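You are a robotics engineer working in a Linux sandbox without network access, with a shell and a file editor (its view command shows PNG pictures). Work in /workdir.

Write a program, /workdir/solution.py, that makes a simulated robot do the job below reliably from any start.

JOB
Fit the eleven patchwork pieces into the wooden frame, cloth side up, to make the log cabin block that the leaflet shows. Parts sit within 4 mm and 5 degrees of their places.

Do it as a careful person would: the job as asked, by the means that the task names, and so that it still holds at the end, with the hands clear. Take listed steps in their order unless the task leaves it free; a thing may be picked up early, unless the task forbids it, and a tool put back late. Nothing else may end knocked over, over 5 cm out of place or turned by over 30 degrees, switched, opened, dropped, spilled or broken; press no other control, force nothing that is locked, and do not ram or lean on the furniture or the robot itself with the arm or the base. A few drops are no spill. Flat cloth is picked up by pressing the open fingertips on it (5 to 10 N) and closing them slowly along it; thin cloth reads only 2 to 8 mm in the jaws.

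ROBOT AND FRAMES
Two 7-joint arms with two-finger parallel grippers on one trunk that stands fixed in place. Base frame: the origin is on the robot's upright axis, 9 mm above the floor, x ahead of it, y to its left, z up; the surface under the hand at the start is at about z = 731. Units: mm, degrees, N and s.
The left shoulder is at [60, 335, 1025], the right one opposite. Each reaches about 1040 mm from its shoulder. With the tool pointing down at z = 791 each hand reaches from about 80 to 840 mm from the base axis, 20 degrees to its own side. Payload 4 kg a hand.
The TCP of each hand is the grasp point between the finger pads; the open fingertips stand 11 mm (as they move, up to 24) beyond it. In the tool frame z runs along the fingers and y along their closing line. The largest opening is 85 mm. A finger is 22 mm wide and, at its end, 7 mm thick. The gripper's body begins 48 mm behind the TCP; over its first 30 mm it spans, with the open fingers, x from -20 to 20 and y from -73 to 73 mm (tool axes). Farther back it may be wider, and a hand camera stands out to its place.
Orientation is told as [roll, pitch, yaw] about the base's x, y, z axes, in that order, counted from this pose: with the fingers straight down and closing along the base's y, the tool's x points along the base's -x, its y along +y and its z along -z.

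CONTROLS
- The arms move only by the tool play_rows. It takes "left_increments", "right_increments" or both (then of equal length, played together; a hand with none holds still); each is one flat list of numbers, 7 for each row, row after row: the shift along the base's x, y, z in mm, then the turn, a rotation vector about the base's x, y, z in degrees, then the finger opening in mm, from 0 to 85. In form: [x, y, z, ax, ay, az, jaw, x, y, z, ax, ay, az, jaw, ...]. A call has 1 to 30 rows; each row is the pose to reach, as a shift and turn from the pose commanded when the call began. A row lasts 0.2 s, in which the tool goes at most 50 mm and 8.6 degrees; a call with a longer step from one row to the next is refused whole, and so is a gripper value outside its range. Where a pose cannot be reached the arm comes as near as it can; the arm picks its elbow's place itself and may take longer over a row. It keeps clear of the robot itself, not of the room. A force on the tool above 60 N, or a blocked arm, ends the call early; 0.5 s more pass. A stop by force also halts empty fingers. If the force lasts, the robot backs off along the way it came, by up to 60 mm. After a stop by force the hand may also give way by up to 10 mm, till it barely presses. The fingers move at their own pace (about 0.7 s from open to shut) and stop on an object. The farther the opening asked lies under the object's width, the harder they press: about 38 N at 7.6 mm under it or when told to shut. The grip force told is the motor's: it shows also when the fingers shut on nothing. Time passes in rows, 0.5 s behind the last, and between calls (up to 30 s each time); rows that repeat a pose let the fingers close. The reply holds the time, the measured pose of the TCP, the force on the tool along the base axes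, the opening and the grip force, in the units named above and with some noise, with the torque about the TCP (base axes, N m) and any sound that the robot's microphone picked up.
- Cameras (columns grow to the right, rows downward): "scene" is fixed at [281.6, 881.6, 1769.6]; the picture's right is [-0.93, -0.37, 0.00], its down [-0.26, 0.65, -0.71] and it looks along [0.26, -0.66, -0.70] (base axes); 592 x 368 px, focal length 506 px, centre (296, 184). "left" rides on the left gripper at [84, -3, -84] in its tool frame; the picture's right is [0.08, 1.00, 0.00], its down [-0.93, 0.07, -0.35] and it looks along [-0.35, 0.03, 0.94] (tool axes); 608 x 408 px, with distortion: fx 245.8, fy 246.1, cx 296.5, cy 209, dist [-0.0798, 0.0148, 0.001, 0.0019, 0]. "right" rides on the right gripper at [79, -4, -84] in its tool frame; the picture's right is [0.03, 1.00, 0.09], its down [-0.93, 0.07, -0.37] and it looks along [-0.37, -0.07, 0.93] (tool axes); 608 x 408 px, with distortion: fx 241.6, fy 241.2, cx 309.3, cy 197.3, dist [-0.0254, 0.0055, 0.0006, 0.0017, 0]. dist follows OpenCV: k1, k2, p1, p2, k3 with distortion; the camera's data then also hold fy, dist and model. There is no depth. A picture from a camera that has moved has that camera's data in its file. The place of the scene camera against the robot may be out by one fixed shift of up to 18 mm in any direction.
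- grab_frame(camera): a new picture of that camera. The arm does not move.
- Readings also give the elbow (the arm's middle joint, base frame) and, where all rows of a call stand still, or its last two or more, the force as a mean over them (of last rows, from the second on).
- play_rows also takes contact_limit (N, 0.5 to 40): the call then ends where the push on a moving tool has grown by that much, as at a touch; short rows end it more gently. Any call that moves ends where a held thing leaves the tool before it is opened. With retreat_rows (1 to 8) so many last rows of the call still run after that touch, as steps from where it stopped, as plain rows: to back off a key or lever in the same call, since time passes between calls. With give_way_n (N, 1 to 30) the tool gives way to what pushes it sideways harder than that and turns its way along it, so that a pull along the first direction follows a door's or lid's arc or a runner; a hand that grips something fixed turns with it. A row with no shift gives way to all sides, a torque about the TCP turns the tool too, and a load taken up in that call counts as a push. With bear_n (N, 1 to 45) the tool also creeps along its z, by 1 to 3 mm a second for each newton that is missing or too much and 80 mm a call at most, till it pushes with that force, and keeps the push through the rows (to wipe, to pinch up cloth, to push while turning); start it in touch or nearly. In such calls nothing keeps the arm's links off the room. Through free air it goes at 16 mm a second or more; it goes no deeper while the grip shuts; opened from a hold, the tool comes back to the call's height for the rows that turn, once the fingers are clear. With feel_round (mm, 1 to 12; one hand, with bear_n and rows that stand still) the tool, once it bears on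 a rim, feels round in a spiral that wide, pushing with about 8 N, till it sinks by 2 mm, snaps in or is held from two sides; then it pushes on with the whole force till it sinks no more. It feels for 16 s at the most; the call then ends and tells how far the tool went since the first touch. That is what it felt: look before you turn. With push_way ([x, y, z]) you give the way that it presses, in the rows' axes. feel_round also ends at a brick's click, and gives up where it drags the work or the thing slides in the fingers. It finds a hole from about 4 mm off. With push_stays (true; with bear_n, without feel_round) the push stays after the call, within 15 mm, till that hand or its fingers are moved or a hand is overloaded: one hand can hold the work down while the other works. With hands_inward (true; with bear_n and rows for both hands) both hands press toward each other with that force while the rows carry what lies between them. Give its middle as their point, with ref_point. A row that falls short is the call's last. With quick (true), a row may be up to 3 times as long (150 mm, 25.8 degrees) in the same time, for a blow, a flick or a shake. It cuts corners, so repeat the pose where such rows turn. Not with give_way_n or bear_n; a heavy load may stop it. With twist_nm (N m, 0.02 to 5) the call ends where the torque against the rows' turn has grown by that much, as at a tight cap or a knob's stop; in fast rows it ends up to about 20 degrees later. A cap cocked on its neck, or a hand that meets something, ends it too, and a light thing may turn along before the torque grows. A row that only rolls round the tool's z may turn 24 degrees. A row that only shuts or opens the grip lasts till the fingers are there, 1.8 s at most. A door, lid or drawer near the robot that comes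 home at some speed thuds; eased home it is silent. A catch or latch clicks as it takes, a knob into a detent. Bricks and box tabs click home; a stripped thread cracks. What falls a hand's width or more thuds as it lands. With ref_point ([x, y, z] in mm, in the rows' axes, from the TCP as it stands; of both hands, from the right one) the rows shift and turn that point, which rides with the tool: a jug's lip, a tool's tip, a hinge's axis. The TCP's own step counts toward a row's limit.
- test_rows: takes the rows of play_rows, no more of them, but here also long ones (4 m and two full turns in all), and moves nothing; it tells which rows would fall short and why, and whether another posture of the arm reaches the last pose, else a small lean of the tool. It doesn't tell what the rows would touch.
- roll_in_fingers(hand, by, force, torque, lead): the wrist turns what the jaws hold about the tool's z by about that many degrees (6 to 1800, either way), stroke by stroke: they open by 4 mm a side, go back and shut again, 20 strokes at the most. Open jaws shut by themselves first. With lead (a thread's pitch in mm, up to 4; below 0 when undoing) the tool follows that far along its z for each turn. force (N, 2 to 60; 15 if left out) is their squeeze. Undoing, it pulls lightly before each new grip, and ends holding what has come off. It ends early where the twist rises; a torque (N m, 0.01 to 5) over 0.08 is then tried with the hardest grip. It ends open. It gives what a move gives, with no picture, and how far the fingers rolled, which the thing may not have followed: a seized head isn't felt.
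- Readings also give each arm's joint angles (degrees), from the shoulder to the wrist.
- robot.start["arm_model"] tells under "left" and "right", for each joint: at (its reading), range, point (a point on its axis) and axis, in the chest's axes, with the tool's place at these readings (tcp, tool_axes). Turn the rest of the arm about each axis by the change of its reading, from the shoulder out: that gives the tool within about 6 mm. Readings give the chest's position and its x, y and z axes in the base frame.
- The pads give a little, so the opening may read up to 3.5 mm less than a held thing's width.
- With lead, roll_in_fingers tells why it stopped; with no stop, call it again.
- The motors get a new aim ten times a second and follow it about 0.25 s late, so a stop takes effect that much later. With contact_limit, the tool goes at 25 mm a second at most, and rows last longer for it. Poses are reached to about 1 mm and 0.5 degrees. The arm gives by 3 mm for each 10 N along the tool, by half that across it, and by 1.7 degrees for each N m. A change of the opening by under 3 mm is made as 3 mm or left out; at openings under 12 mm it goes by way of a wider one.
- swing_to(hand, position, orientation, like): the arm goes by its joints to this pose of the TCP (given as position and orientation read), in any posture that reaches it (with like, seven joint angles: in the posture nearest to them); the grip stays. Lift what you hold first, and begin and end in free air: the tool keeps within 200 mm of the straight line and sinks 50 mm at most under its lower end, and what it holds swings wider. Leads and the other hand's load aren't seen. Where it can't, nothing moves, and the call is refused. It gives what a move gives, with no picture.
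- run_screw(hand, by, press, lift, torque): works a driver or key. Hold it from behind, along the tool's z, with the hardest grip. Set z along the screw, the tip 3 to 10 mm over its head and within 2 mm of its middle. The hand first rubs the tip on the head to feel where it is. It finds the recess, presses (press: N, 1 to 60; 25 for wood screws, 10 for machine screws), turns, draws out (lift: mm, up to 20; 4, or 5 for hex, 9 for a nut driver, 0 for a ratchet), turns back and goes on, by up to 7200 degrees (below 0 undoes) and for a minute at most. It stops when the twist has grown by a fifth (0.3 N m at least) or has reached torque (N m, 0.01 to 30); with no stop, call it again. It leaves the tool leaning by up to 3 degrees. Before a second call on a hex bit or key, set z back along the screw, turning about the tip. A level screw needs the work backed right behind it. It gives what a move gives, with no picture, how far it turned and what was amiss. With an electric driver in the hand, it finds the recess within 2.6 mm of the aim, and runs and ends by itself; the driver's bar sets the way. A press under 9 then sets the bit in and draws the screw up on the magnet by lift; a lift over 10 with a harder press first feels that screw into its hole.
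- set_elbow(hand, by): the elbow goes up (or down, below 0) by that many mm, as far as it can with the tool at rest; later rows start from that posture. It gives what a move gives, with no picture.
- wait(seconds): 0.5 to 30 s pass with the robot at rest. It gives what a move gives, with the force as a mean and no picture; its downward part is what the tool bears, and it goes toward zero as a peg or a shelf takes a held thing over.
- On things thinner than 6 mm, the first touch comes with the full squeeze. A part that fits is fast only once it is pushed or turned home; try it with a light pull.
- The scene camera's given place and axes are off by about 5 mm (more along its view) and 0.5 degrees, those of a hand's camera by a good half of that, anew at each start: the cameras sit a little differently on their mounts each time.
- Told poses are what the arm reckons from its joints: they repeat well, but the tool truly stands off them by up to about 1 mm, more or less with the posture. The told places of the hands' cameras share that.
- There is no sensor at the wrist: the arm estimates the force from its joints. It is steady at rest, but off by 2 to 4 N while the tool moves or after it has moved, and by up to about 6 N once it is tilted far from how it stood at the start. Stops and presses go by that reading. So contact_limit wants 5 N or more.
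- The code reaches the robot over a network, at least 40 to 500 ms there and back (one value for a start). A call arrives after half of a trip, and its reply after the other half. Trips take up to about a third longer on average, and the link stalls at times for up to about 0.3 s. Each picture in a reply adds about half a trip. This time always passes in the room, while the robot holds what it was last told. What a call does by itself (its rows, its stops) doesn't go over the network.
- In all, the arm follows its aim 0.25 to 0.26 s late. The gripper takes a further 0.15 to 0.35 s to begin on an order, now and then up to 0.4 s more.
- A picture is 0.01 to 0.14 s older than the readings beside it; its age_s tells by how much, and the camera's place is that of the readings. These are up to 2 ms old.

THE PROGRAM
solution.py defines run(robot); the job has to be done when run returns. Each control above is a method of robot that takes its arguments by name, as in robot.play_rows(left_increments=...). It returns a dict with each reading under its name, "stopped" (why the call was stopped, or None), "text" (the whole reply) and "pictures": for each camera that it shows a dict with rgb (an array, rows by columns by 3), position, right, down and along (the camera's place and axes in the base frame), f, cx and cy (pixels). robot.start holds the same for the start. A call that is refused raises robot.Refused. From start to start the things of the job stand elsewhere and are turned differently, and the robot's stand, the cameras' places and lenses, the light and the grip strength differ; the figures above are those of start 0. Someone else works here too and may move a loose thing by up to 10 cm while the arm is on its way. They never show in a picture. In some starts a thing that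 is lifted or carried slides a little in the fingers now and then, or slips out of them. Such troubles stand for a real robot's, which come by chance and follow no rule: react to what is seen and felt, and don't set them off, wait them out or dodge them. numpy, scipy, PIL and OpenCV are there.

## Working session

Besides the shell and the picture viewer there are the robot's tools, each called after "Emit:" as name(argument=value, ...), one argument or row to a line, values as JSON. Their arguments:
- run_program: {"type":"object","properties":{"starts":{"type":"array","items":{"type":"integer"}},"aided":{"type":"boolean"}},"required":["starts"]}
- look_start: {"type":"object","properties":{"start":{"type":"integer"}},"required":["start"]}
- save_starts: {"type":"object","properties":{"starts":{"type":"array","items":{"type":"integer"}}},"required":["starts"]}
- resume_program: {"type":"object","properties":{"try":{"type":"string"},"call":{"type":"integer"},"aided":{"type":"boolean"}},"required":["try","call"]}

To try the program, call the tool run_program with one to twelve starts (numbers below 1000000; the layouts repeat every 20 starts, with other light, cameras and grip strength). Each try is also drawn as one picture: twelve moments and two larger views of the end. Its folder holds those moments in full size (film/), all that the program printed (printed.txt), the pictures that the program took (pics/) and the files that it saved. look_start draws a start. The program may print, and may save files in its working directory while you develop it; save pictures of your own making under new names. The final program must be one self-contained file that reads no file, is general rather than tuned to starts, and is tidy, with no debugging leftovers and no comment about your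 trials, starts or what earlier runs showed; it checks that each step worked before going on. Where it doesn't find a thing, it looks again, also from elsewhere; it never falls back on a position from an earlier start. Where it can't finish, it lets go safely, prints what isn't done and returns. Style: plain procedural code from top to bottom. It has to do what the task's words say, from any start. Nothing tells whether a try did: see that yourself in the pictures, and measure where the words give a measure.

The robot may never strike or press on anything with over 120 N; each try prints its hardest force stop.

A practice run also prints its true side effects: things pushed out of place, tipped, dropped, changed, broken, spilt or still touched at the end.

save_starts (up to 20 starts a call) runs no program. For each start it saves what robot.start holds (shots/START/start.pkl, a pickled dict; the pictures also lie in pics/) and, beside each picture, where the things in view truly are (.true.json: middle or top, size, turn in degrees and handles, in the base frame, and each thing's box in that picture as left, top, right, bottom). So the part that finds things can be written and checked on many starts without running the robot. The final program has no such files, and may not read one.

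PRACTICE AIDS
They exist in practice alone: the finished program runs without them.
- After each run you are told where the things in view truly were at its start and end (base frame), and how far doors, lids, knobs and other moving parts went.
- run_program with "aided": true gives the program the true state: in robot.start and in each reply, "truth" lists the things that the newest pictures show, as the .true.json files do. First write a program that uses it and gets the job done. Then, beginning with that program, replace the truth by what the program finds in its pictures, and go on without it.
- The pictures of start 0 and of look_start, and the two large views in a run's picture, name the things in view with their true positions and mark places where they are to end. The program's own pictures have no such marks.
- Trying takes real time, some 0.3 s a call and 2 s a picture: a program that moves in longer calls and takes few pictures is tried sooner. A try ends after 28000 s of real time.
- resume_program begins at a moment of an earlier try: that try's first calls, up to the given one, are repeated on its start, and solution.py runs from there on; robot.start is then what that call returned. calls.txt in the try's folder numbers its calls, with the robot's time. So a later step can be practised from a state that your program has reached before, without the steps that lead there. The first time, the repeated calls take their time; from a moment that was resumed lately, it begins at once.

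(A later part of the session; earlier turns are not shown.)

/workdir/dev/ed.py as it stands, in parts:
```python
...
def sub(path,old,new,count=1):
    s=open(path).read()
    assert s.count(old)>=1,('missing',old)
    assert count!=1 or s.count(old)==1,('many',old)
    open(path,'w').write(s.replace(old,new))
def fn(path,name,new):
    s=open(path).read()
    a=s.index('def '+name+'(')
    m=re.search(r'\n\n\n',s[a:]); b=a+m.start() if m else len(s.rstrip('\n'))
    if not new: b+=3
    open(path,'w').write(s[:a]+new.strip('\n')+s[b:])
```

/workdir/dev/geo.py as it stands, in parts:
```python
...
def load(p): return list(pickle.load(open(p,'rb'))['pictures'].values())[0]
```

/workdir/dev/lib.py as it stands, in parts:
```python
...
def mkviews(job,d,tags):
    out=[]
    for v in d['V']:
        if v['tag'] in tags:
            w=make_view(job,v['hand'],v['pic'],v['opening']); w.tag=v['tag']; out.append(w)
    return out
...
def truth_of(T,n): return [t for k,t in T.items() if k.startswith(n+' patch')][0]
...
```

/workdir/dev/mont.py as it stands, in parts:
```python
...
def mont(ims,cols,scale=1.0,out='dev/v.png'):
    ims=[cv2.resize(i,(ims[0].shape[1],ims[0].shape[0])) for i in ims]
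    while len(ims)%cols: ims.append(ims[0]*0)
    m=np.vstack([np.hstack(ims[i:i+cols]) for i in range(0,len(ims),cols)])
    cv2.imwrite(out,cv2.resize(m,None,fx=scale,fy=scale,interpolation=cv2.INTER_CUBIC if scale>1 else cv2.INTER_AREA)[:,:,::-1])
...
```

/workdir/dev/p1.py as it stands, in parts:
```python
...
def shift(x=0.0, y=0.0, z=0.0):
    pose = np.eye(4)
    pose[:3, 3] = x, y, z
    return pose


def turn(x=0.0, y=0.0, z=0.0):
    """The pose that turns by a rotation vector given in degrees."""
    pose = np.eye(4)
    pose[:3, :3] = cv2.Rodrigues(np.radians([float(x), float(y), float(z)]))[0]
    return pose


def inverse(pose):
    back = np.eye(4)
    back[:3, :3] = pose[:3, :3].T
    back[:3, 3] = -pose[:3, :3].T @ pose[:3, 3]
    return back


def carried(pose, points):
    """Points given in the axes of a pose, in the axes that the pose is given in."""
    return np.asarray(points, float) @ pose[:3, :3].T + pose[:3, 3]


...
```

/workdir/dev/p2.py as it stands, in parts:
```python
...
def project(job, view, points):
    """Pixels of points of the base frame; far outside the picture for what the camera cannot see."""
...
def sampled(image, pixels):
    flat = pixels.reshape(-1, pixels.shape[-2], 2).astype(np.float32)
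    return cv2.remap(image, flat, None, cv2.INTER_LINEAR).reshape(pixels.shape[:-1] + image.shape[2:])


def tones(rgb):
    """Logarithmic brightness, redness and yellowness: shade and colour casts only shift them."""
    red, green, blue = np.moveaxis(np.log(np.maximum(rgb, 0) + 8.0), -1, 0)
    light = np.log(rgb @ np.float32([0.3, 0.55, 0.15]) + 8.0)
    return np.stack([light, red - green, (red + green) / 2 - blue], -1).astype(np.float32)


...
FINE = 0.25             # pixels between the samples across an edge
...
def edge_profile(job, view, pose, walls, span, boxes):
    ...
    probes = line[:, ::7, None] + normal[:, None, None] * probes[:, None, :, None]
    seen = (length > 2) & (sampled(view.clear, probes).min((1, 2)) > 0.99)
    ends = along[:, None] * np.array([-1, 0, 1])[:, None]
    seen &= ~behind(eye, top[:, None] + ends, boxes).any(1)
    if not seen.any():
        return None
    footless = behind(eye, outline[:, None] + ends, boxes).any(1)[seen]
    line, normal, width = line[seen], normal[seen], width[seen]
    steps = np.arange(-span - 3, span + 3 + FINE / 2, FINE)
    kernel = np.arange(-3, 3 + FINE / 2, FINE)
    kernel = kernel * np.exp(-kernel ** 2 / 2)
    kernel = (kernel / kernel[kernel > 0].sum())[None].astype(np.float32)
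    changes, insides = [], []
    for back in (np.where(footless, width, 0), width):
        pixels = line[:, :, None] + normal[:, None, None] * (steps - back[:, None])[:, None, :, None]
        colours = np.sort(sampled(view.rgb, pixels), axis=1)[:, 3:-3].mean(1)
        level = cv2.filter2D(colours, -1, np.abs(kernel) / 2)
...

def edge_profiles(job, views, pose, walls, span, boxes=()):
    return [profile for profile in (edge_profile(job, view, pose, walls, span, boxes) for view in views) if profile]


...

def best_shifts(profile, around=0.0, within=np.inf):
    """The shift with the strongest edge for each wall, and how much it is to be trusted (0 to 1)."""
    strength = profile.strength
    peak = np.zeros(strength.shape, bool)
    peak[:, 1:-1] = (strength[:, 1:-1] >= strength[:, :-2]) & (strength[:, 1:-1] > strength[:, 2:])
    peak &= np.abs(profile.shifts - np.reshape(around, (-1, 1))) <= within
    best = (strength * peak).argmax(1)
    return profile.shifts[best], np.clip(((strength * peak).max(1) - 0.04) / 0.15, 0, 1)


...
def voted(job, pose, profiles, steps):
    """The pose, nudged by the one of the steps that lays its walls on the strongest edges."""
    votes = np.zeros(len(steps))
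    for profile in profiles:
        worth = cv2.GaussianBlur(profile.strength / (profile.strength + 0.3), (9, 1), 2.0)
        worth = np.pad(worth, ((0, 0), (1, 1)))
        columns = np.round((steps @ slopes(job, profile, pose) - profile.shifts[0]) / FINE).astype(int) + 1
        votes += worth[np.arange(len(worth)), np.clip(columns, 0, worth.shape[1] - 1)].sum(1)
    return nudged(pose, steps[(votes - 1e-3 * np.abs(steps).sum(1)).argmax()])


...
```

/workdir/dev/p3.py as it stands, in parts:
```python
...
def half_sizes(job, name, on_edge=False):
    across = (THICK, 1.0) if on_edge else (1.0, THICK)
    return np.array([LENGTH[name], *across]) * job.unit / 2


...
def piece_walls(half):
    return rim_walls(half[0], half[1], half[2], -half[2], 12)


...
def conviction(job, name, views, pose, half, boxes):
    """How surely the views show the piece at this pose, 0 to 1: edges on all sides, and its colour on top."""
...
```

```bash
cd /workdir && cat dev/lib.py dev/ed.py dev/mont.py dev/t3.py; sed -n '/^def run/,$p' solution.py
```

```text
import sys,pickle,glob,time,os
sys.path.insert(0,'/workdir/dev')
for _p in sorted(glob.glob('/workdir/dev/p[0-9].py')): exec(compile(open(_p).read(),_p,'exec'))
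from mont import mont
np.set_printoptions(precision=2,suppress=True,linewidth=200)
def mkjob(d):
    job=SimpleNamespace(mount=d['mount'],shoulder=d['shoulder'],fix={h:np.eye(4) for h in HANDS},unit=32.,felt={},grey={})
    return job
def mkviews(job,d,tags):
    out=[]
    for v in d['V']:
        if v['tag'] in tags:
            w=make_view(job,v['hand'],v['pic'],v['opening']); w.tag=v['tag']; out.append(w)
    return out
def trueframe(d):
    f=d['T']['wooden block frame']; return shift(*f['centre'][:2],f['foot_top_z'][0])@turn(z=f['yaw']+90),f['size'][0]/234*32
def drawbox(job,view,im,pose,half,col=(0,255,0),k=1):
    c=carried(pose,CORNERS*half)
    for i in range(8):
        for j in range(i):
            if bin(i^j).count('1')==1:
                p=project(job,view,np.linspace(c[i],c[j],8))
                if np.abs(p).max()<2000: cv2.polylines(im,[np.round(((p+.5)*k-.5)*16).astype(np.int32)],False,col,1,cv2.LINE_AA,4)
def truth_of(T,n): return [t for k,t in T.items() if k.startswith(n+' patch')][0]
def err(T,n,pc):
    t=truth_of(T,n); P=pc.pose
    return np.r_[P[:3,3]-t['centre'],wrapped(heading(P[:3,0])-t['yaw'],90 if LENGTH[n]==1 else 180),np.degrees(np.arccos(min(1,P[2,2])))-t['tilt']]
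import re
def sub(path,old,new,count=1):
    s=open(path).read()
    assert s.count(old)>=1,('missing',old)
    assert count!=1 or s.count(old)==1,('many',old)
    open(path,'w').write(s.replace(old,new))
def fn(path,name,new):
    s=open(path).read()
    a=s.index('def '+name+'(')
    m=re.search(r'\n\n\n',s[a:]); b=a+m.start() if m else len(s.rstrip('\n'))
    if not new: b+=3
    open(path,'w').write(s[:a]+new.strip('\n')+s[b:])
import pickle,cv2,numpy as np,sys
def mont(ims,cols,scale=1.0,out='dev/v.png'):
    ims=[cv2.resize(i,(ims[0].shape[1],ims[0].shape[0])) for i in ims]
    while len(ims)%cols: ims.append(ims[0]*0)
    m=np.vstack([np.hstack(ims[i:i+cols]) for i in range(0,len(ims),cols)])
    cv2.imwrite(out,cv2.resize(m,None,fx=scale,fy=scale,interpolation=cv2.INTER_CUBIC if scale>1 else cv2.INTER_AREA)[:,:,::-1])
if __name__=='__main__':
    d=sys.argv[1]
    mont([list(pickle.load(open(f'{d}/{n}.pkl','rb'))['pictures'].values())[0]['rgb'] for n in sys.argv[4:]],int(sys.argv[2]),float(sys.argv[3]))
from lib import *
for p in sorted(glob.glob('runs/005*/data.pkl')):
    d=pickle.load(open(p,'rb')); job=pickle.load(open(p.replace('data','job'),'rb')); job.unit+=.1; t=time.time(); job.pieces={}
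    V=mkviews(job,d,('first','survey','calib'))
    find_board(job,V); e=inverse(job.frame)@job.board
    L=mkviews(job,d,('first','leaf'))
    ok=read_leaflet(job,L); tl=d['T']['log cabin leaflet']; LP=shift(*tl['centre'])@turn(z=tl['yaw']+90)
    print(p,'board',e[:2,3],round(heading(e[:3,0]),2),'leaf',ok,np.array(job.dbg),list(job.places)==list(CLOTHS),job.places['orange'][0],(inverse(LP)@job.leaflet[0])[:3,3],turn_vector(inverse(LP)@job.leaflet[0]@turn(y=62)),round(time.time()-t,1))
    search_pieces(job,list(CLOTHS),V,job.board,300,540)
    good=[];bad=[]
    for n,pc in job.dbg:
        e=err(d['T'],n,pc)
        if np.abs(e[:2]).max()>6 and pc.conviction>.35: bad.append((n,round(float(pc.conviction),2)))
    for n in CLOTHS:
        if n not in job.pieces: print('   MISSING',n,[(round(float(pc.conviction),2),err(d['T'],n,pc)) for m,pc in job.dbg if m==n]); continue
        pc=job.pieces[n]; e=err(d['T'],n,pc)
        if np.abs(e[:3]).max()>1.5 or np.abs(e[3:]).max()>2 or pc.conviction<.75: print('   ',n,round(pc.conviction,2),e,truth_of(d['T'],n)['tilt'])
    find_clutter(job,V)
    print('    false',bad,round(time.time()-t,1),[((inverse(job.board)@a)[:2,3].round(),b.round()) for a,b in job.clutter])
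    job.dbg=None; pickle.dump(job,open(p.replace('data','job2'),'wb'))
def run(robot):
    job=begin(robot); T={}; V=[]; touch={}
    def upd(r):
        for t in r['truth']: T[t['name']]=t
    upd(robot.start)
    def go(h,pose,jaw=None):
        ps=sweep(job,h,job.aim[h],present_winding(job,h),pose)
        ok=play(job,h,ps+ps[-1:],jaw=jaw)
        if not ok: print('SHORT',h,pose[:3,3].round(),job.reading[h+'_position'],job.reading[h+'_joint angles'],job.reading['stopped'])
    def snap(h,tag):
        r=robot.grab_frame(camera=h); upd(r)
        V.append(dict(hand=h,tag=tag,pic=r['pictures'][h],tool=measured(job,h),opening=job.reading[h+'_opening'],joints=job.reading[h+'_joint angles'],T=dict(T)))
    for h in HANDS:
        V.append(dict(hand=h,tag='start',pic=robot.start['pictures'][h],tool=measured(job,h),opening=85,T=dict(T)))
    park={h:tool_pose([400,SIDE[h]*400,1020],SIDE[h]*50) for h in HANDS}
    order=sorted(HANDS,key=lambda h:abs(job.aim[h][1,3]))
    for h in order:
        s=SIDE[h]
        go(OTHER[h],park[OTHER[h]])
        go(h,viewpoint(job,h,[650,s*30,750],390,20),85); snap(h,'first')
        f=T['wooden block frame']; F=shift(*f['centre'][:2],f['foot_top_z'][0])@turn(z=f['yaw']+90)
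        for t,w in (([-50,s*290,0],22),([80,s*290,0],22),([0,s*200,0],100)):
            go(h,viewpoint(job,h,carried(F,t),310,w)); snap(h,'survey')
        az=heading(F[:3,3]-job.shoulder[h])
        for w,d,l in((195,250,0),(110,240,0),(25,240,0),(25,200,20)):
            go(h,viewpoint(job,h,F[:3,3],d,w,l)); snap(h,'calib')
        p=carried(F,[-50,s*50,50]); P=leaned_into_reach(job,h,tool_pose(p,az+s*30))
        go(h,P,32); snap(h,'low')
        move(job,h,shift(z=-35)@P,step=2,contact_limit=6); touch[h]=(measured(job,h),job.reading[h+'_opening'])
        move(job,h,shift(z=90)@P,jaw=85)
        go(h,viewpoint(job,h,carried(F,[220,-110,50]),260,22,40)); snap(h,'leaf')
        for n,t in list(T.items()):
            if 'patchwork' in n and s*carried(inverse(F),t['centre'])[1]>0:
                for w,jw in ((30,85),(100,50)):
                    go(h,viewpoint(job,h,t['centre'],190,w),jw); snap(h,n.split()[0])
        move(job,h,shift(x=-100,z=80)@job.aim[h],jaw=85)
    pickle.dump(dict(T=T,V=V,touch=touch,mount=job.mount,shoulder=job.shoulder),open('data.pkl','wb'))
```

View /workdir/start0/pics/000_scene.png

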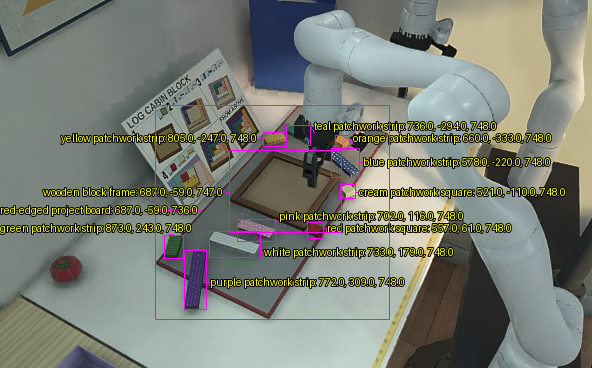

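```bash
cd /workdir && nproc && free -g && time python3 dev/t3.py
```

```text
2
               total        used        free      shared  buff/cache   available
Mem:               3           0           3           0           0           3
Swap:              0           0           0
runs/005_start0/data.pkl board [0.19 0.3 ] 0.09 leaf True [0.87 0.44] True [ 0.5 -2.5] [-23.13  -0.04  -2.33] [0.13 0.72 0.94] 1.7
    blue 0.6 [-0.07  1.54 -0.08 -0.36  0.01] 0
    teal 0.65 [ 0.11 -1.27 -0.06  1.8   0.01] 0
    cream 0.62 [ 0.25  0.13 -0.09 -3.33  0.01] 0
    red 0.67 [ 1.61 -0.26 -0.1   0.59  0.01] 0
    false [('yellow', 0.44), ('cream', 0.47)] 9.9 [(array([ 255., -565.]), array([135., 145., 175.]))]
runs/005_start14/data.pkl board [0.27 0.38] 0.06 leaf True [0.86 0.44] True [ 0.5 -2.5] [-22.79   0.06  -2.14] [0.29 0.95 1.39] 1.6
   MISSING teal [(0.3, array([-0.81, -1.34, -1.06,  0.8 ,  0.01])), (0.3, array([-0.76, -1.34, -1.06,  0.82,  0.01]))]
    green 0.68 [-0.13 -0.64 -1.05  0.73  0.01] 0
   MISSING red [(0.33, array([ 2.28, -0.67, -1.07,  0.19,  0.01])), (0.4, array([ 3.5 ,  0.69,  1.79, -7.48, 32.44])), (0.35, array([ 4.21, -2.2 ,  2.47, 20.7 , 24.88])), (0.29, array([ 3.84,  0.49, -1.07, 36.06,  0.01]))]
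    false [('beige', 0.46), ('beige', 0.38), ('blue', 0.58), ('blue', 0.57), ('white', 0.44), ('yellow', 0.43), ('yellow', 0.37), ('cream', 0.46), ('cream', 0.53)] 10.3 [(array([ 249., -584.]), array([ 91., 174., 175.]))]
runs/005_start21/data.pkl board [ 0.19 -0.12] 0.04 leaf True [0.83 0.42] True [ 0.5 -2.5] [-24.45  -0.27  -0.88] [0.29 0.23 1.18] 1.6
    orange 0.74 [-0.34 -0.35 -2.03  0.65  3.75] 7
    teal 0.5 [ 0.74 -0.59  0.12  1.56  0.  ] 0
    false [('yellow', 0.5), ('yellow', 0.41), ('cream', 0.48)] 10.2 [(array([ 235., -598.]), array([103., 165., 175.]))]
runs/005_start22/data.pkl board [0.2  0.25] 0.01 leaf True [0.9  0.45] True [ 0.5 -2.5] [-21.57   0.64  -2.55] [0.04 0.93 0.29] 1.7
    beige 0.92 [-0.15  0.28 -1.71  0.02  5.41] 7
    teal 0.63 [-0.19  0.86 -0.98  1.44  0.01] 0
    yellow 0.6 [-0.19  0.55 -0.99 -0.51  0.01] 0
    red 0.71 [-0.44  1.14 -1.   -0.26  0.01] 0
    false [('beige', 0.36), ('green', 0.46), ('yellow', 0.52), ('yellow', 0.59)] 10.3 [(array([ 238., -585.]), array([115., 163., 175.]))]
runs/005_start23/data.pkl board [-0.14  0.84] 0.11 leaf True [0.54 0.28] True [ 0.5 -2.5] [-22.41   0.77  -1.13] [0.21 0.64 0.77] 1.6
    purple 1.0 [ 1.83  1.51 -0.47  0.18  0.  ] 0
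    teal 0.51 [-1.83 -0.22 -0.46 -4.29  0.  ] 0
    yellow 0.89 [-0.2  -0.01  1.37 -3.39  0.34] 17
    red 0.71 [387.71 291.02  -9.45  21.8    0.  ] 0
    false [('beige', 0.47), ('blue', 0.44), ('yellow', 0.55), ('yellow', 0.59), ('red', 0.71)] 9.2 [(array([ 248., -598.]), array([153., 103., 175.]))]
runs/005_start24/data.pkl board [ 0.05 -0.14] -0.03 leaf True [0.9  0.45] True [ 0.5 -2.5] [-23.07   0.05  -0.92] [0.16 0.26 0.1 ] 1.6
    beige 0.91 [ 0.48 -0.72 -2.16  0.16  4.4 ] 10
    blue 0.63 [ 0.39  0.21  0.52 -0.25  0.01] 0
   MISSING teal [(0.41, array([0.46, 0.57, 0.52, 1.5 , 0.01])), (0.39, array([ 1.91,  9.66,  0.52, -0.11,  0.01])), (0.3, array([10.14, -0.15,  0.52,  0.04,  0.01]))]
    false [('white', 0.38), ('teal', 0.39)] 9.8 [(array([ 251., -589.]), array([ 95., 169., 175.])), (array([320., 523.]), array([25., 27., 30.]))]
runs/005_start27/data.pkl board [0.4  0.65] -0.12 leaf True [0.69 0.33] True [ 0.5 -2.5] [-21.19   0.46  -1.77] [0.04 1.25 0.46] 1.6
    beige 0.73 [-0.28 -0.64 -2.76 -0.29  6.97] 9
    orange 0.59 [-0.16 -0.65  0.94 -0.91  2.42] 26
    teal 0.66 [ 0.47  0.16 -0.46  0.15  0.01] 0
    yellow 0.71 [-0.24 -0.22 -0.48  0.72  0.01] 0
    red 0.75 [ 0.04 -0.12 -0.49  2.64  0.01] 0
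    false [('beige', 0.36), ('blue', 0.57), ('yellow', 0.55), ('yellow', 0.55), ('cream', 0.48), ('cream', 0.53)] 9.8 [(array([ 250., -585.]), array([150., 115., 175.]))]
runs/005_start30/data.pkl board [ 0.1  -0.24] 0.02 leaf True [0.86 0.43] True [ 0.5 -2.5] [-26.9    1.59  -1.19] [0.47 0.25 1.76] 1.6
    teal 0.71 [-0.26 -0.01 -0.98 -0.09  0.  ] 0
    green 0.61 [ 0.1   0.81 -0.98  1.89  0.  ] 0
    yellow 0.83 [  0.71  -1.07  -4.97   1.6  -20.  ] 20
   MISSING cream [(0.26, array([164.73, 521.96,   2.42,  11.96,  -0.65])), (0.54, array([ 151.48, -204.09,    4.02,    0.23,  -23.  ])), (0.4, array([ 212.94, -209.87,    4.02,    1.02,  -23.  ])), (0.61, array([ 299.66, -218.58,    4.02,    1.36,  -23.  ]))]
    false [('beige', 0.53), ('yellow', 0.47), ('yellow', 0.42), ('cream', 0.54), ('cream', 0.4), ('cream', 0.61)] 9.3 [(array([ 245., -600.]), array([155., 100., 175.]))]
runs/005_start31/data.pkl board [0.27 0.71] 0.06 leaf True [0.87 0.43] True [ 0.5 -2.5] [-19.47   1.08  -3.2 ] [-0.03  1.4  -0.09] 1.5
    purple 0.95 [ 0.35  1.75 -0.23 -0.15  0.01] 0
    white 0.89 [ 0.54  1.8  -0.47  0.08  0.42] 6
    teal 0.73 [ 0.86  0.42 -0.23 -0.32  0.01] 0
    yellow 0.93 [-0.38  1.3   0.27  0.22  2.84] 15
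    cream 0.63 [ 0.84  1.18 -0.25  0.46  0.01] 0
    red 0.72 [ 0.55  1.1  -0.24  0.69  0.01] 0
    false [('beige', 0.51), ('orange', 0.47), ('blue', 0.61), ('green', 0.48), ('yellow', 0.62), ('yellow', 0.67), ('yellow', 0.66), ('red', 0.52), ('red', 0.4), ('red', 0.42)] 8.8 [(array([ 250., -610.]), array([150.,  90., 175.]))]
runs/005_start8/data.pkl board [0.22 0.35] 0.11 leaf True [0.64 0.29] True [ 0.5 -2.5] [-24.49   0.69  -1.44] [ 0.21 -0.06 -0.02] 1.6
    blue 0.62 [-0.49  0.42 -0.43 -0.03  0.  ] 0
   MISSING teal [(0.34, array([-0.3 ,  0.69, -0.42, -0.47,  0.  ])), (0.34, array([-0.29,  0.62, -0.42, -0.45,  0.  ])), (0.35, array([-5.56, -1.85,  4.95, -8.85,  8.99])), (0.49, array([-9.85, -3.04,  7.19, -4.57,  9.96]))]
    red 0.56 [435.84 284.4   -9.4   -0.19   0.  ] 0
    false [('orange', 0.47), ('orange', 0.48), ('pink', 0.4), ('teal', 0.49), ('yellow', 0.54), ('red', 0.56), ('red', 0.53), ('red', 0.54)] 9.8 [(array([ 223., -595.]), array([105., 178., 175.]))]
real	1m37.770s
user	1m37.852s
sys	0m4.115s
```

```bash
cd /workdir && cat > dev/t4.py <<'E'
from lib import *
ims=[]
for st,n in ((14,'teal'),(14,'red'),(8,'teal'),(0,'blue'),(22,'yellow'),(0,'cream')):
    p=f'runs/005_start{st}/data.pkl'
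    d=pickle.load(open(p,'rb')); job=pickle.load(open(p.replace('data','job2'),'rb'))
    V=mkviews(job,d,('first','survey','calib')); C=mkviews(job,d,(n,))
    t=truth_of(d['T'],n); P=shift(*t['centre'])@turn(z=t['yaw']); half=half_sizes(job,n)
    spots = carried(P, np.array([[-1, 0, 0], [0, 0, 0], [1, 0, 0]]) * half)
    views = [view for view in V if sampled(view.clear, project(job, view, spots)).any()]
    views = sorted(views, key=lambda view: np.linalg.norm(view.told[:3, 3] - P[:3, 3]))[:4]+C
    for v in views:
        c=project(job,v,P[:3,3]).round().astype(int); k=3
        im=cv2.resize(v.rgb.astype(np.uint8),None,fx=k,fy=k,interpolation=cv2.INTER_CUBIC)
        im=cv2.copyMakeBorder(im,200,200,200,200,0)
        ims.append(im[200+c[1]*k-130:200+c[1]*k+130,200+c[0]*k-130:200+c[0]*k+130])
        pr=edge_profiles(job,[v],P,piece_walls(half),2)
        if pr:
            pr=pr[0]; m=len(pr.shifts)//2
            print(st,n,v.tag,np.median(pr.insides[0][:,m],0),np.median(pr.insides[1][:,m],0),np.median(pr.strength[:,m]).round(2),CLOTHS[n][1:],round(conviction(job,n,[v],P,half,[]),2))
mont(ims,6,1)
E
python3 dev/t4.py
```

```text
14 teal calib [ 3.65 -0.26 -0.1 ] [ 4.45 -0.73 -0.24] 0.73 (-0.82, -0.43) 0.0
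14 teal calib [ 4.64 -0.32 -0.09] [ 4.8  -0.56 -0.16] 0.62 (-0.82, -0.43) 0.33
14 teal calib [ 4.75 -0.4  -0.1 ] [ 4.75 -0.41 -0.11] 0.6 (-0.82, -0.43) 0.33
14 teal calib [ 4.64 -0.41 -0.08] [ 4.73 -0.58 -0.19] 0.67 (-0.82, -0.43) 0.33
14 teal teal [ 4.44 -0.48 -0.13] [ 4.6  -0.59 -0.18] 0.83 (-0.82, -0.43) 0.43
14 teal teal [ 4.54 -0.47 -0.13] [ 4.56 -0.5  -0.13] 0.77 (-0.82, -0.43) 0.73
14 red calib [4.28 0.48 0.17] [4.52 0.68 0.23] 0.88 (1.11, 0.47) 0.33
14 red calib [4.24 0.53 0.27] [4.55 0.74 0.37] 1.08 (1.11, 0.47) 0.33
14 red calib [4.31 0.44 0.16] [4.53 0.68 0.22] 0.92 (1.11, 0.47) 0.33
14 red calib [4.36 0.56 0.28] [4.65 0.82 0.4 ] 1.27 (1.11, 0.47) 0.33
14 red red [4.19 0.67 0.24] [4.19 0.69 0.24] 0.94 (1.11, 0.47) 0.75
14 red red [4.23 0.75 0.26] [4.16 0.88 0.33] 0.92 (1.11, 0.47) 0.67
8 teal calib [ 3.98 -0.68 -0.4 ] [ 4.47 -1.17 -0.66] 1.18 (-0.82, -0.43) 0.15
8 teal calib [ 4.05 -0.76 -0.36] [ 4.53 -1.01 -0.44] 1.04 (-0.82, -0.43) 0.28
8 teal calib [ 3.95 -0.52 -0.21] [ 4.35 -0.79 -0.36] 1.01 (-0.82, -0.43) 0.39
8 teal calib [ 3.75 -0.55 -0.22] [ 4.31 -0.91 -0.4 ] 1.18 (-0.82, -0.43) 0.39
8 teal teal [ 4.23 -0.51 -0.23] [ 4.35 -0.55 -0.24] 0.96 (-0.82, -0.43) 0.83
8 teal teal [ 4.22 -0.62 -0.27] [ 4.22 -0.62 -0.27] 0.94 (-0.82, -0.43) 0.45
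0 blue calib [ 4.38  0.03 -0.1 ] [ 4.5  -0.01 -0.19] 0.59 (-0.27, -0.58) 0.18
0 blue calib [ 4.39 -0.   -0.16] [ 4.55 -0.04 -0.2 ] 0.62 (-0.27, -0.58) 0.36
0 blue calib [ 4.36 -0.03 -0.13] [ 4.6  -0.12 -0.31] 0.59 (-0.27, -0.58) 0.34
0 blue survey [ 4.45 -0.07 -0.23] [ 4.55 -0.13 -0.34] 0.49 (-0.27, -0.58) 0.33
0 blue blue [ 4.53 -0.12 -0.31] [ 4.53 -0.12 -0.31] 0.48 (-0.27, -0.58) 0.3
0 blue blue [ 4.28 -0.1  -0.27] [ 4.33 -0.13 -0.33] 0.51 (-0.27, -0.58) 0.63
22 yellow calib [4.62 0.1  0.57] [4.64 0.1  0.57] 0.96 (0.13, 0.83) 0.0
22 yellow calib [4.23 0.06 0.35] [4.42 0.07 0.39] 0.43 (0.13, 0.83) 0.3
22 yellow survey [4.4  0.09 0.52] [4.45 0.09 0.52] 0.93 (0.13, 0.83) 1.0
22 yellow calib [4.48 0.05 0.42] [4.65 0.05 0.46] 0.66 (0.13, 0.83) 0.33
22 yellow yellow [4.36 0.08 0.47] [4.39 0.08 0.49] 0.69 (0.13, 0.83) 0.32
22 yellow yellow [4.41 0.09 0.46] [4.46 0.09 0.46] 0.81 (0.13, 0.83) 0.6
0 cream calib [4.8  0.11 0.17] [5.19 0.11 0.19] 0.26 (0.04, 0.16) 0.72
0 cream calib [4.69 0.03 0.11] [5.13 0.02 0.12] 0.3 (0.04, 0.16) 0.48
0 cream calib [4.42 0.1  0.15] [5.13 0.1  0.2 ] 0.43 (0.04, 0.16) 0.68
0 cream calib [4.82 0.03 0.11] [5.2  0.02 0.13] 0.31 (0.04, 0.16) 0.49
0 cream cream [5.02 0.03 0.16] [5.02 0.03 0.16] 0.66 (0.04, 0.16) 1.0
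0 cream cream [4.91 0.04 0.16] [4.92 0.03 0.16] 0.71 (0.04, 0.16) 0.93Traceback (most recent call last):
  File "/workdir/dev/t4.py", line 20, in <module>
    mont(ims,6,1)
    ~~~~^^^^^^^^^
  File "/workdir/dev/mont.py", line 3, in mont
    ims=[cv2.resize(i,(ims[0].shape[1],ims[0].shape[0])) for i in ims]
         ~~~~~~~~~~^^^^^^^^^^^^^^^^^^^^^^^^^^^^^^^^^^^^^
cv2.error: OpenCV(4.12.0) /io/opencv/modules/imgproc/src/resize.cpp:4208: error: (-215:Assertion failed) !ssize.empty() in function 'resize'
```

View /workdir/dev/v.png

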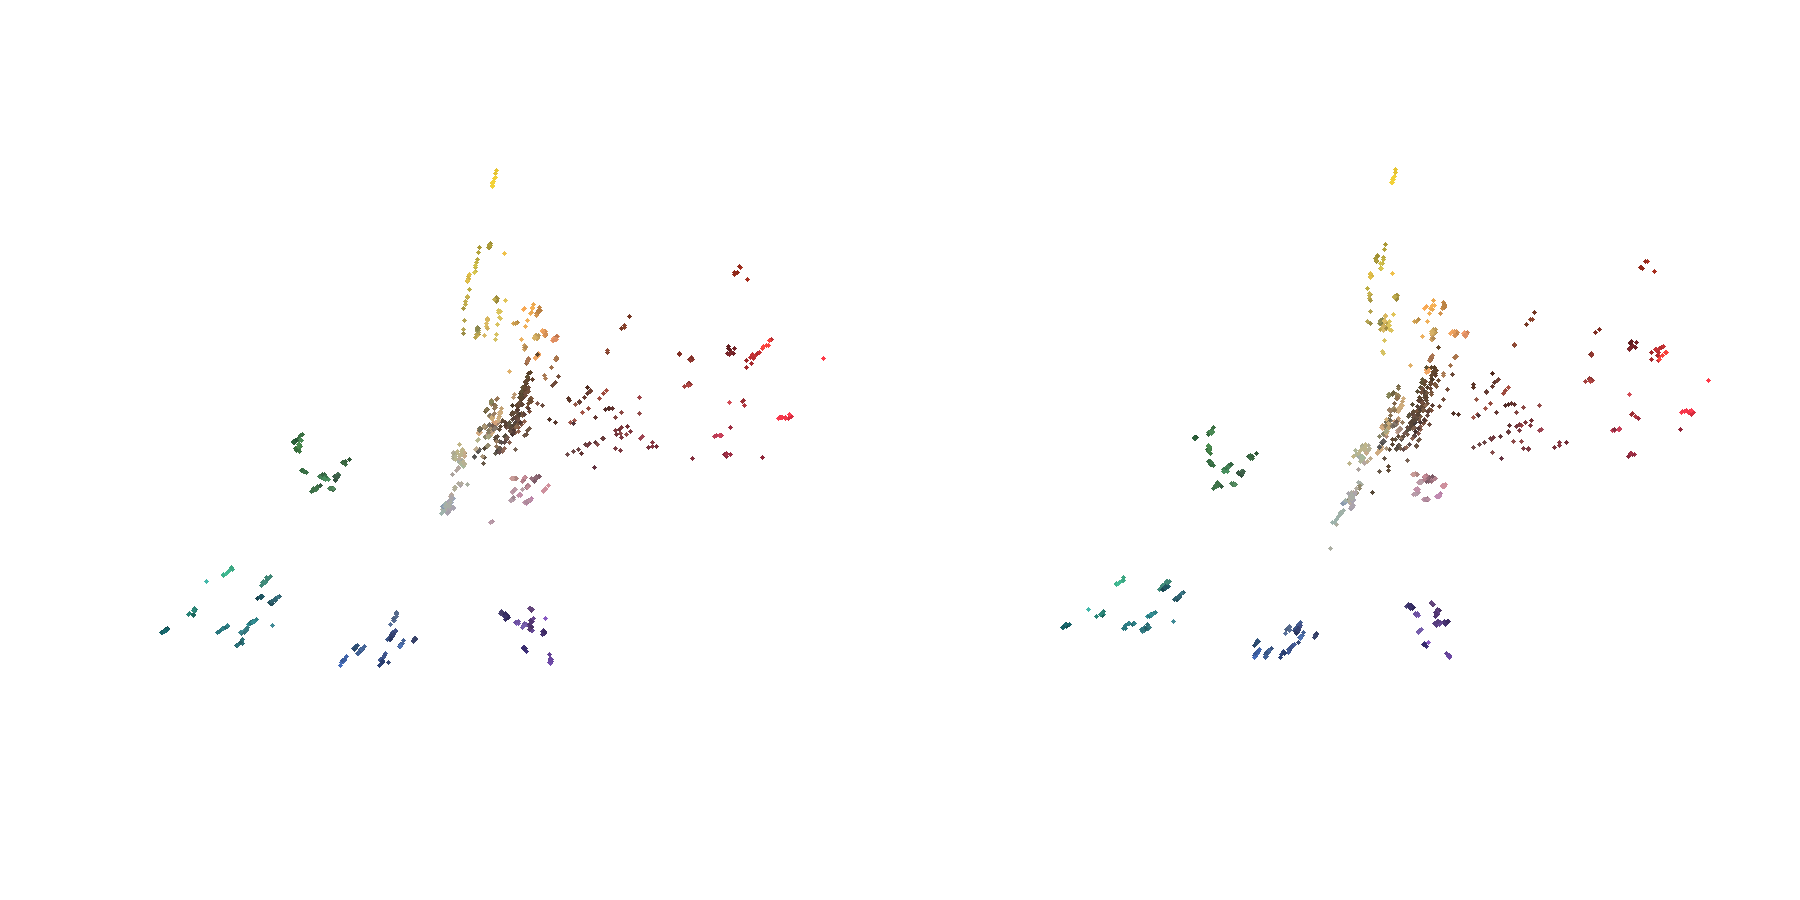

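```bash
cd /workdir && sed -i 's/c=project(job,v,P\[:3,3\]).round().astype(int); k=3/c=np.clip(project(job,v,P[:3,3]).round().astype(int),0,[v.rgb.shape[1],v.rgb.shape[0]]); k=3/' dev/t4.py && python3 dev/t4.py >/dev/null
```

```text
(no output)
```

View /workdir/dev/v.png

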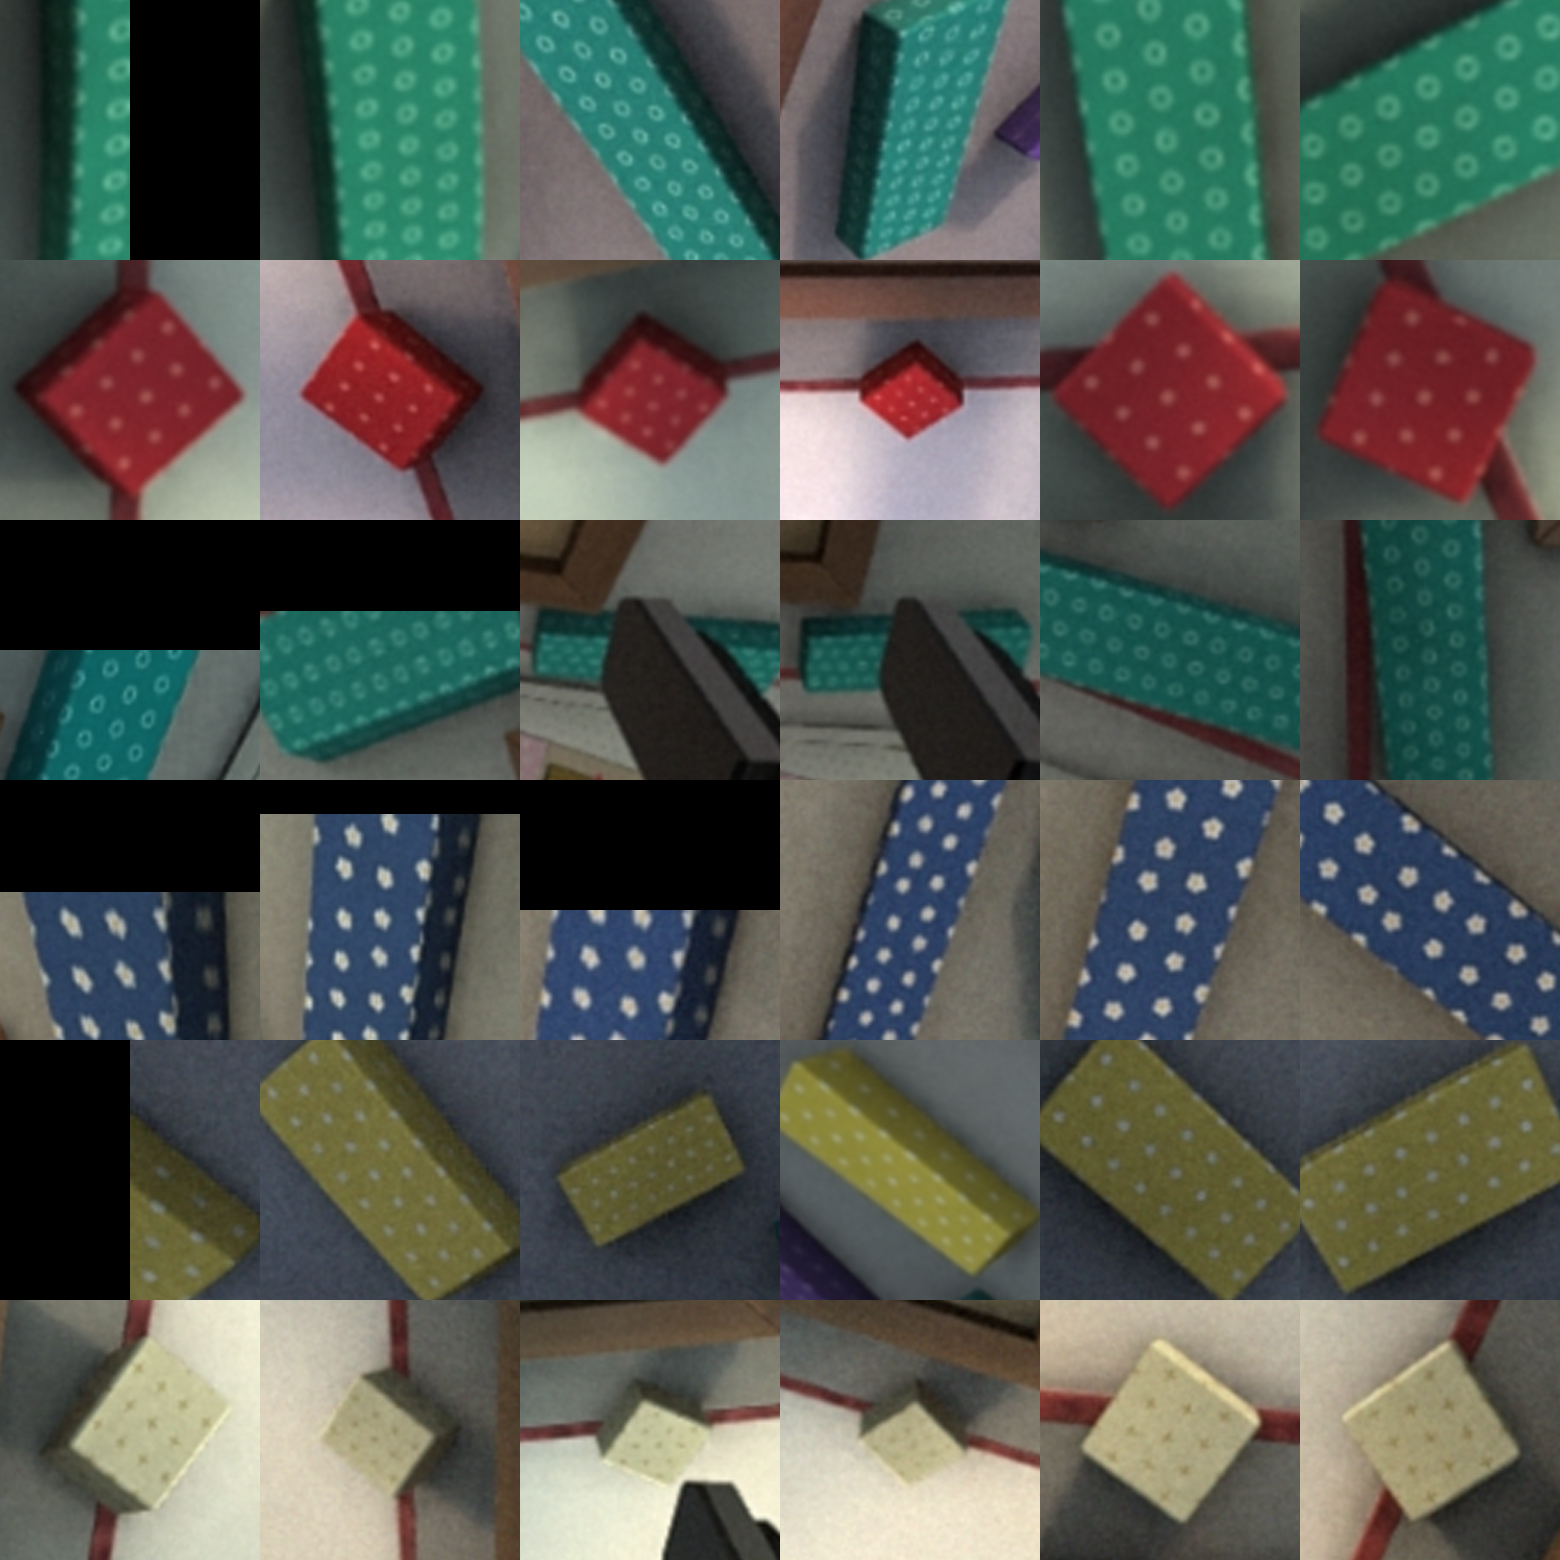

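```bash
cd /workdir && cat > /tmp/e.py <<'E'
import sys; sys.path.insert(0,'dev')
from ed import *
P='dev/p2.py'
s=open(P).read()
a=s.index("    steps = np.arange(-span - 3"); b=s.index("def edge_profiles(")
s=s[:a]+'''    steps = np.arange(-span - 4, span + 4 + FINE / 2, FINE)
    rise, changes, insides = 0.0, [], []
    for back in (np.where(footless, width, 0), width):
        pixels = line[:, :, None] + normal[:, None, None] * (steps - back[:, None])[:, None, :, None]
        colours = cv2.GaussianBlur(np.sort(sampled(view.rgb, pixels), axis=1)[:, 3:-3].mean(1), (17, 1), 3.0)
        clear = cv2.erode(sampled(view.clear, pixels[:, ::7]).min(1), np.ones((1, 21), np.uint8))[:, 16:-16] > 0.99
        step = (colours[:, 18:-14] - colours[:, 14:-18]) / np.sqrt(colours.mean((1, 2), keepdims=True) + 8)
        rise = rise + np.linalg.norm(step - 0.75 * step.mean(-1, keepdims=True), axis=-1)
        insides.append(tones(colours[:, 8:-24]) - job.grey[view.hand])
        changes.append((tones(colours[:, 24:-8]) - tones(colours[:, 8:-24])) * clear[..., None])
    peak = np.zeros(rise.shape, bool)
    peak[:, 1:-1] = (rise[:, 1:-1] >= rise[:, :-2]) & (rise[:, 1:-1] > rise[:, 2:])
    hue = np.linalg.norm(changes[0][..., 1:], axis=-1)
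    strength = 1.5 * hue + 0.5 * np.abs(changes[0][..., 0]) + 0.5 * np.abs(changes[1][..., 0])
    return SimpleNamespace(
        view=view, index=np.flatnonzero(seen), points=carried(inverse(pose), outline[seen]), normal=normal,
        level=(line[:, 7] * normal).sum(1), shifts=steps[16:-16], strength=strength, peak=peak,
        outer=changes[0], inner=changes[1], insides=insides, width=width)


'''+s[b:]
open(P,'w').write(s)
fn(P,'best_shifts','''
def best_shifts(profile, around=0.0, within=np.inf):
    """The shift with the strongest edge for each wall, and how much it is to be trusted (0 to 1)."""
    strength = profile.strength * profile.peak * (np.abs(profile.shifts - np.reshape(around, (-1, 1))) <= within)
    return profile.shifts[strength.argmax(1)], np.clip((strength.max(1) - 0.05) / 0.17, 0, 1)
''')
sub(P,'''        worth = cv2.GaussianBlur(profile.strength / (profile.strength + 0.3), (9, 1), 2.0)
        worth = np.pad(worth, ((0, 0), (1, 1)))
''','''        worth = profile.peak * profile.strength ** 2 / (profile.strength ** 2 + 0.05)
        worth = np.pad(cv2.GaussianBlur(worth, (21, 1), 4.0), ((0, 0), (1, 1)))
''')
sub(P,'votes - 1e-3','votes - 1e-4')
sub('dev/t3.py','job.unit+=.1; ','')
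E
python3 /tmp/e.py; cat dev/t1.py
```

```text
from lib import *
ims=[]
for p in sorted(glob.glob('runs/005*/data.pkl')):
    d=pickle.load(open(p,'rb')); job=mkjob(d); F,u=trueframe(d); t=time.time()
    V=mkviews(job,d,('start','first'))
    for v in V[:2]: job.grey[v.hand]=grey_tone(v)
    job.frame=search_frame(job,V[:3],749)
    def rep(): e=inverse(F)@job.frame; return e[:3,3],round(heading(e[:3,0]),2).item(),round(float(job.unit-u),2)
    print(p,*rep(),end=' | ')
    q=calibrate(job,V[:3],(14,8,4,3)); print(round(q,2),*rep())
    V+=mkviews(job,d,('calib','survey','low'))
    q=calibrate(job,V,(10,6,3,2)); print('   ',round(q,2),*rep(),end=' | ')
    job.felt={h:(t[0][2,3]-23.7) for h,t in d['touch'].items()}
    V=mkviews(job,d,('first','calib','survey','low'))
    q=calibrate(job,V,(3,2)); print('   ',round(q,2),*rep(),round(time.time()-t,1),[np.r_[job.fix[h][:3,3],turn_vector(job.fix[h])] for h in HANDS])
    print('     rms',np.array([np.median(np.abs(best_shifts(frame_profiles(job,v,job.frame,2,True))[0])) for v in V]))
    pickle.dump(job,open(p.replace('data','job'),'wb'))
    for v in mkviews(job,d,('low','first'))[:2]:
        im=np.clip(v.rgb*1.5,0,255).astype(np.uint8); im[cv2.Canny((v.clear*255).astype(np.uint8),50,100)>0]=(255,0,0)
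        drawbox(job,v,im,job.frame@shift(z=RIM*job.unit/2),np.array([OUTER,OUTER,RIM/2])*job.unit); ims.append(im)
mont(ims[:6],3)
```

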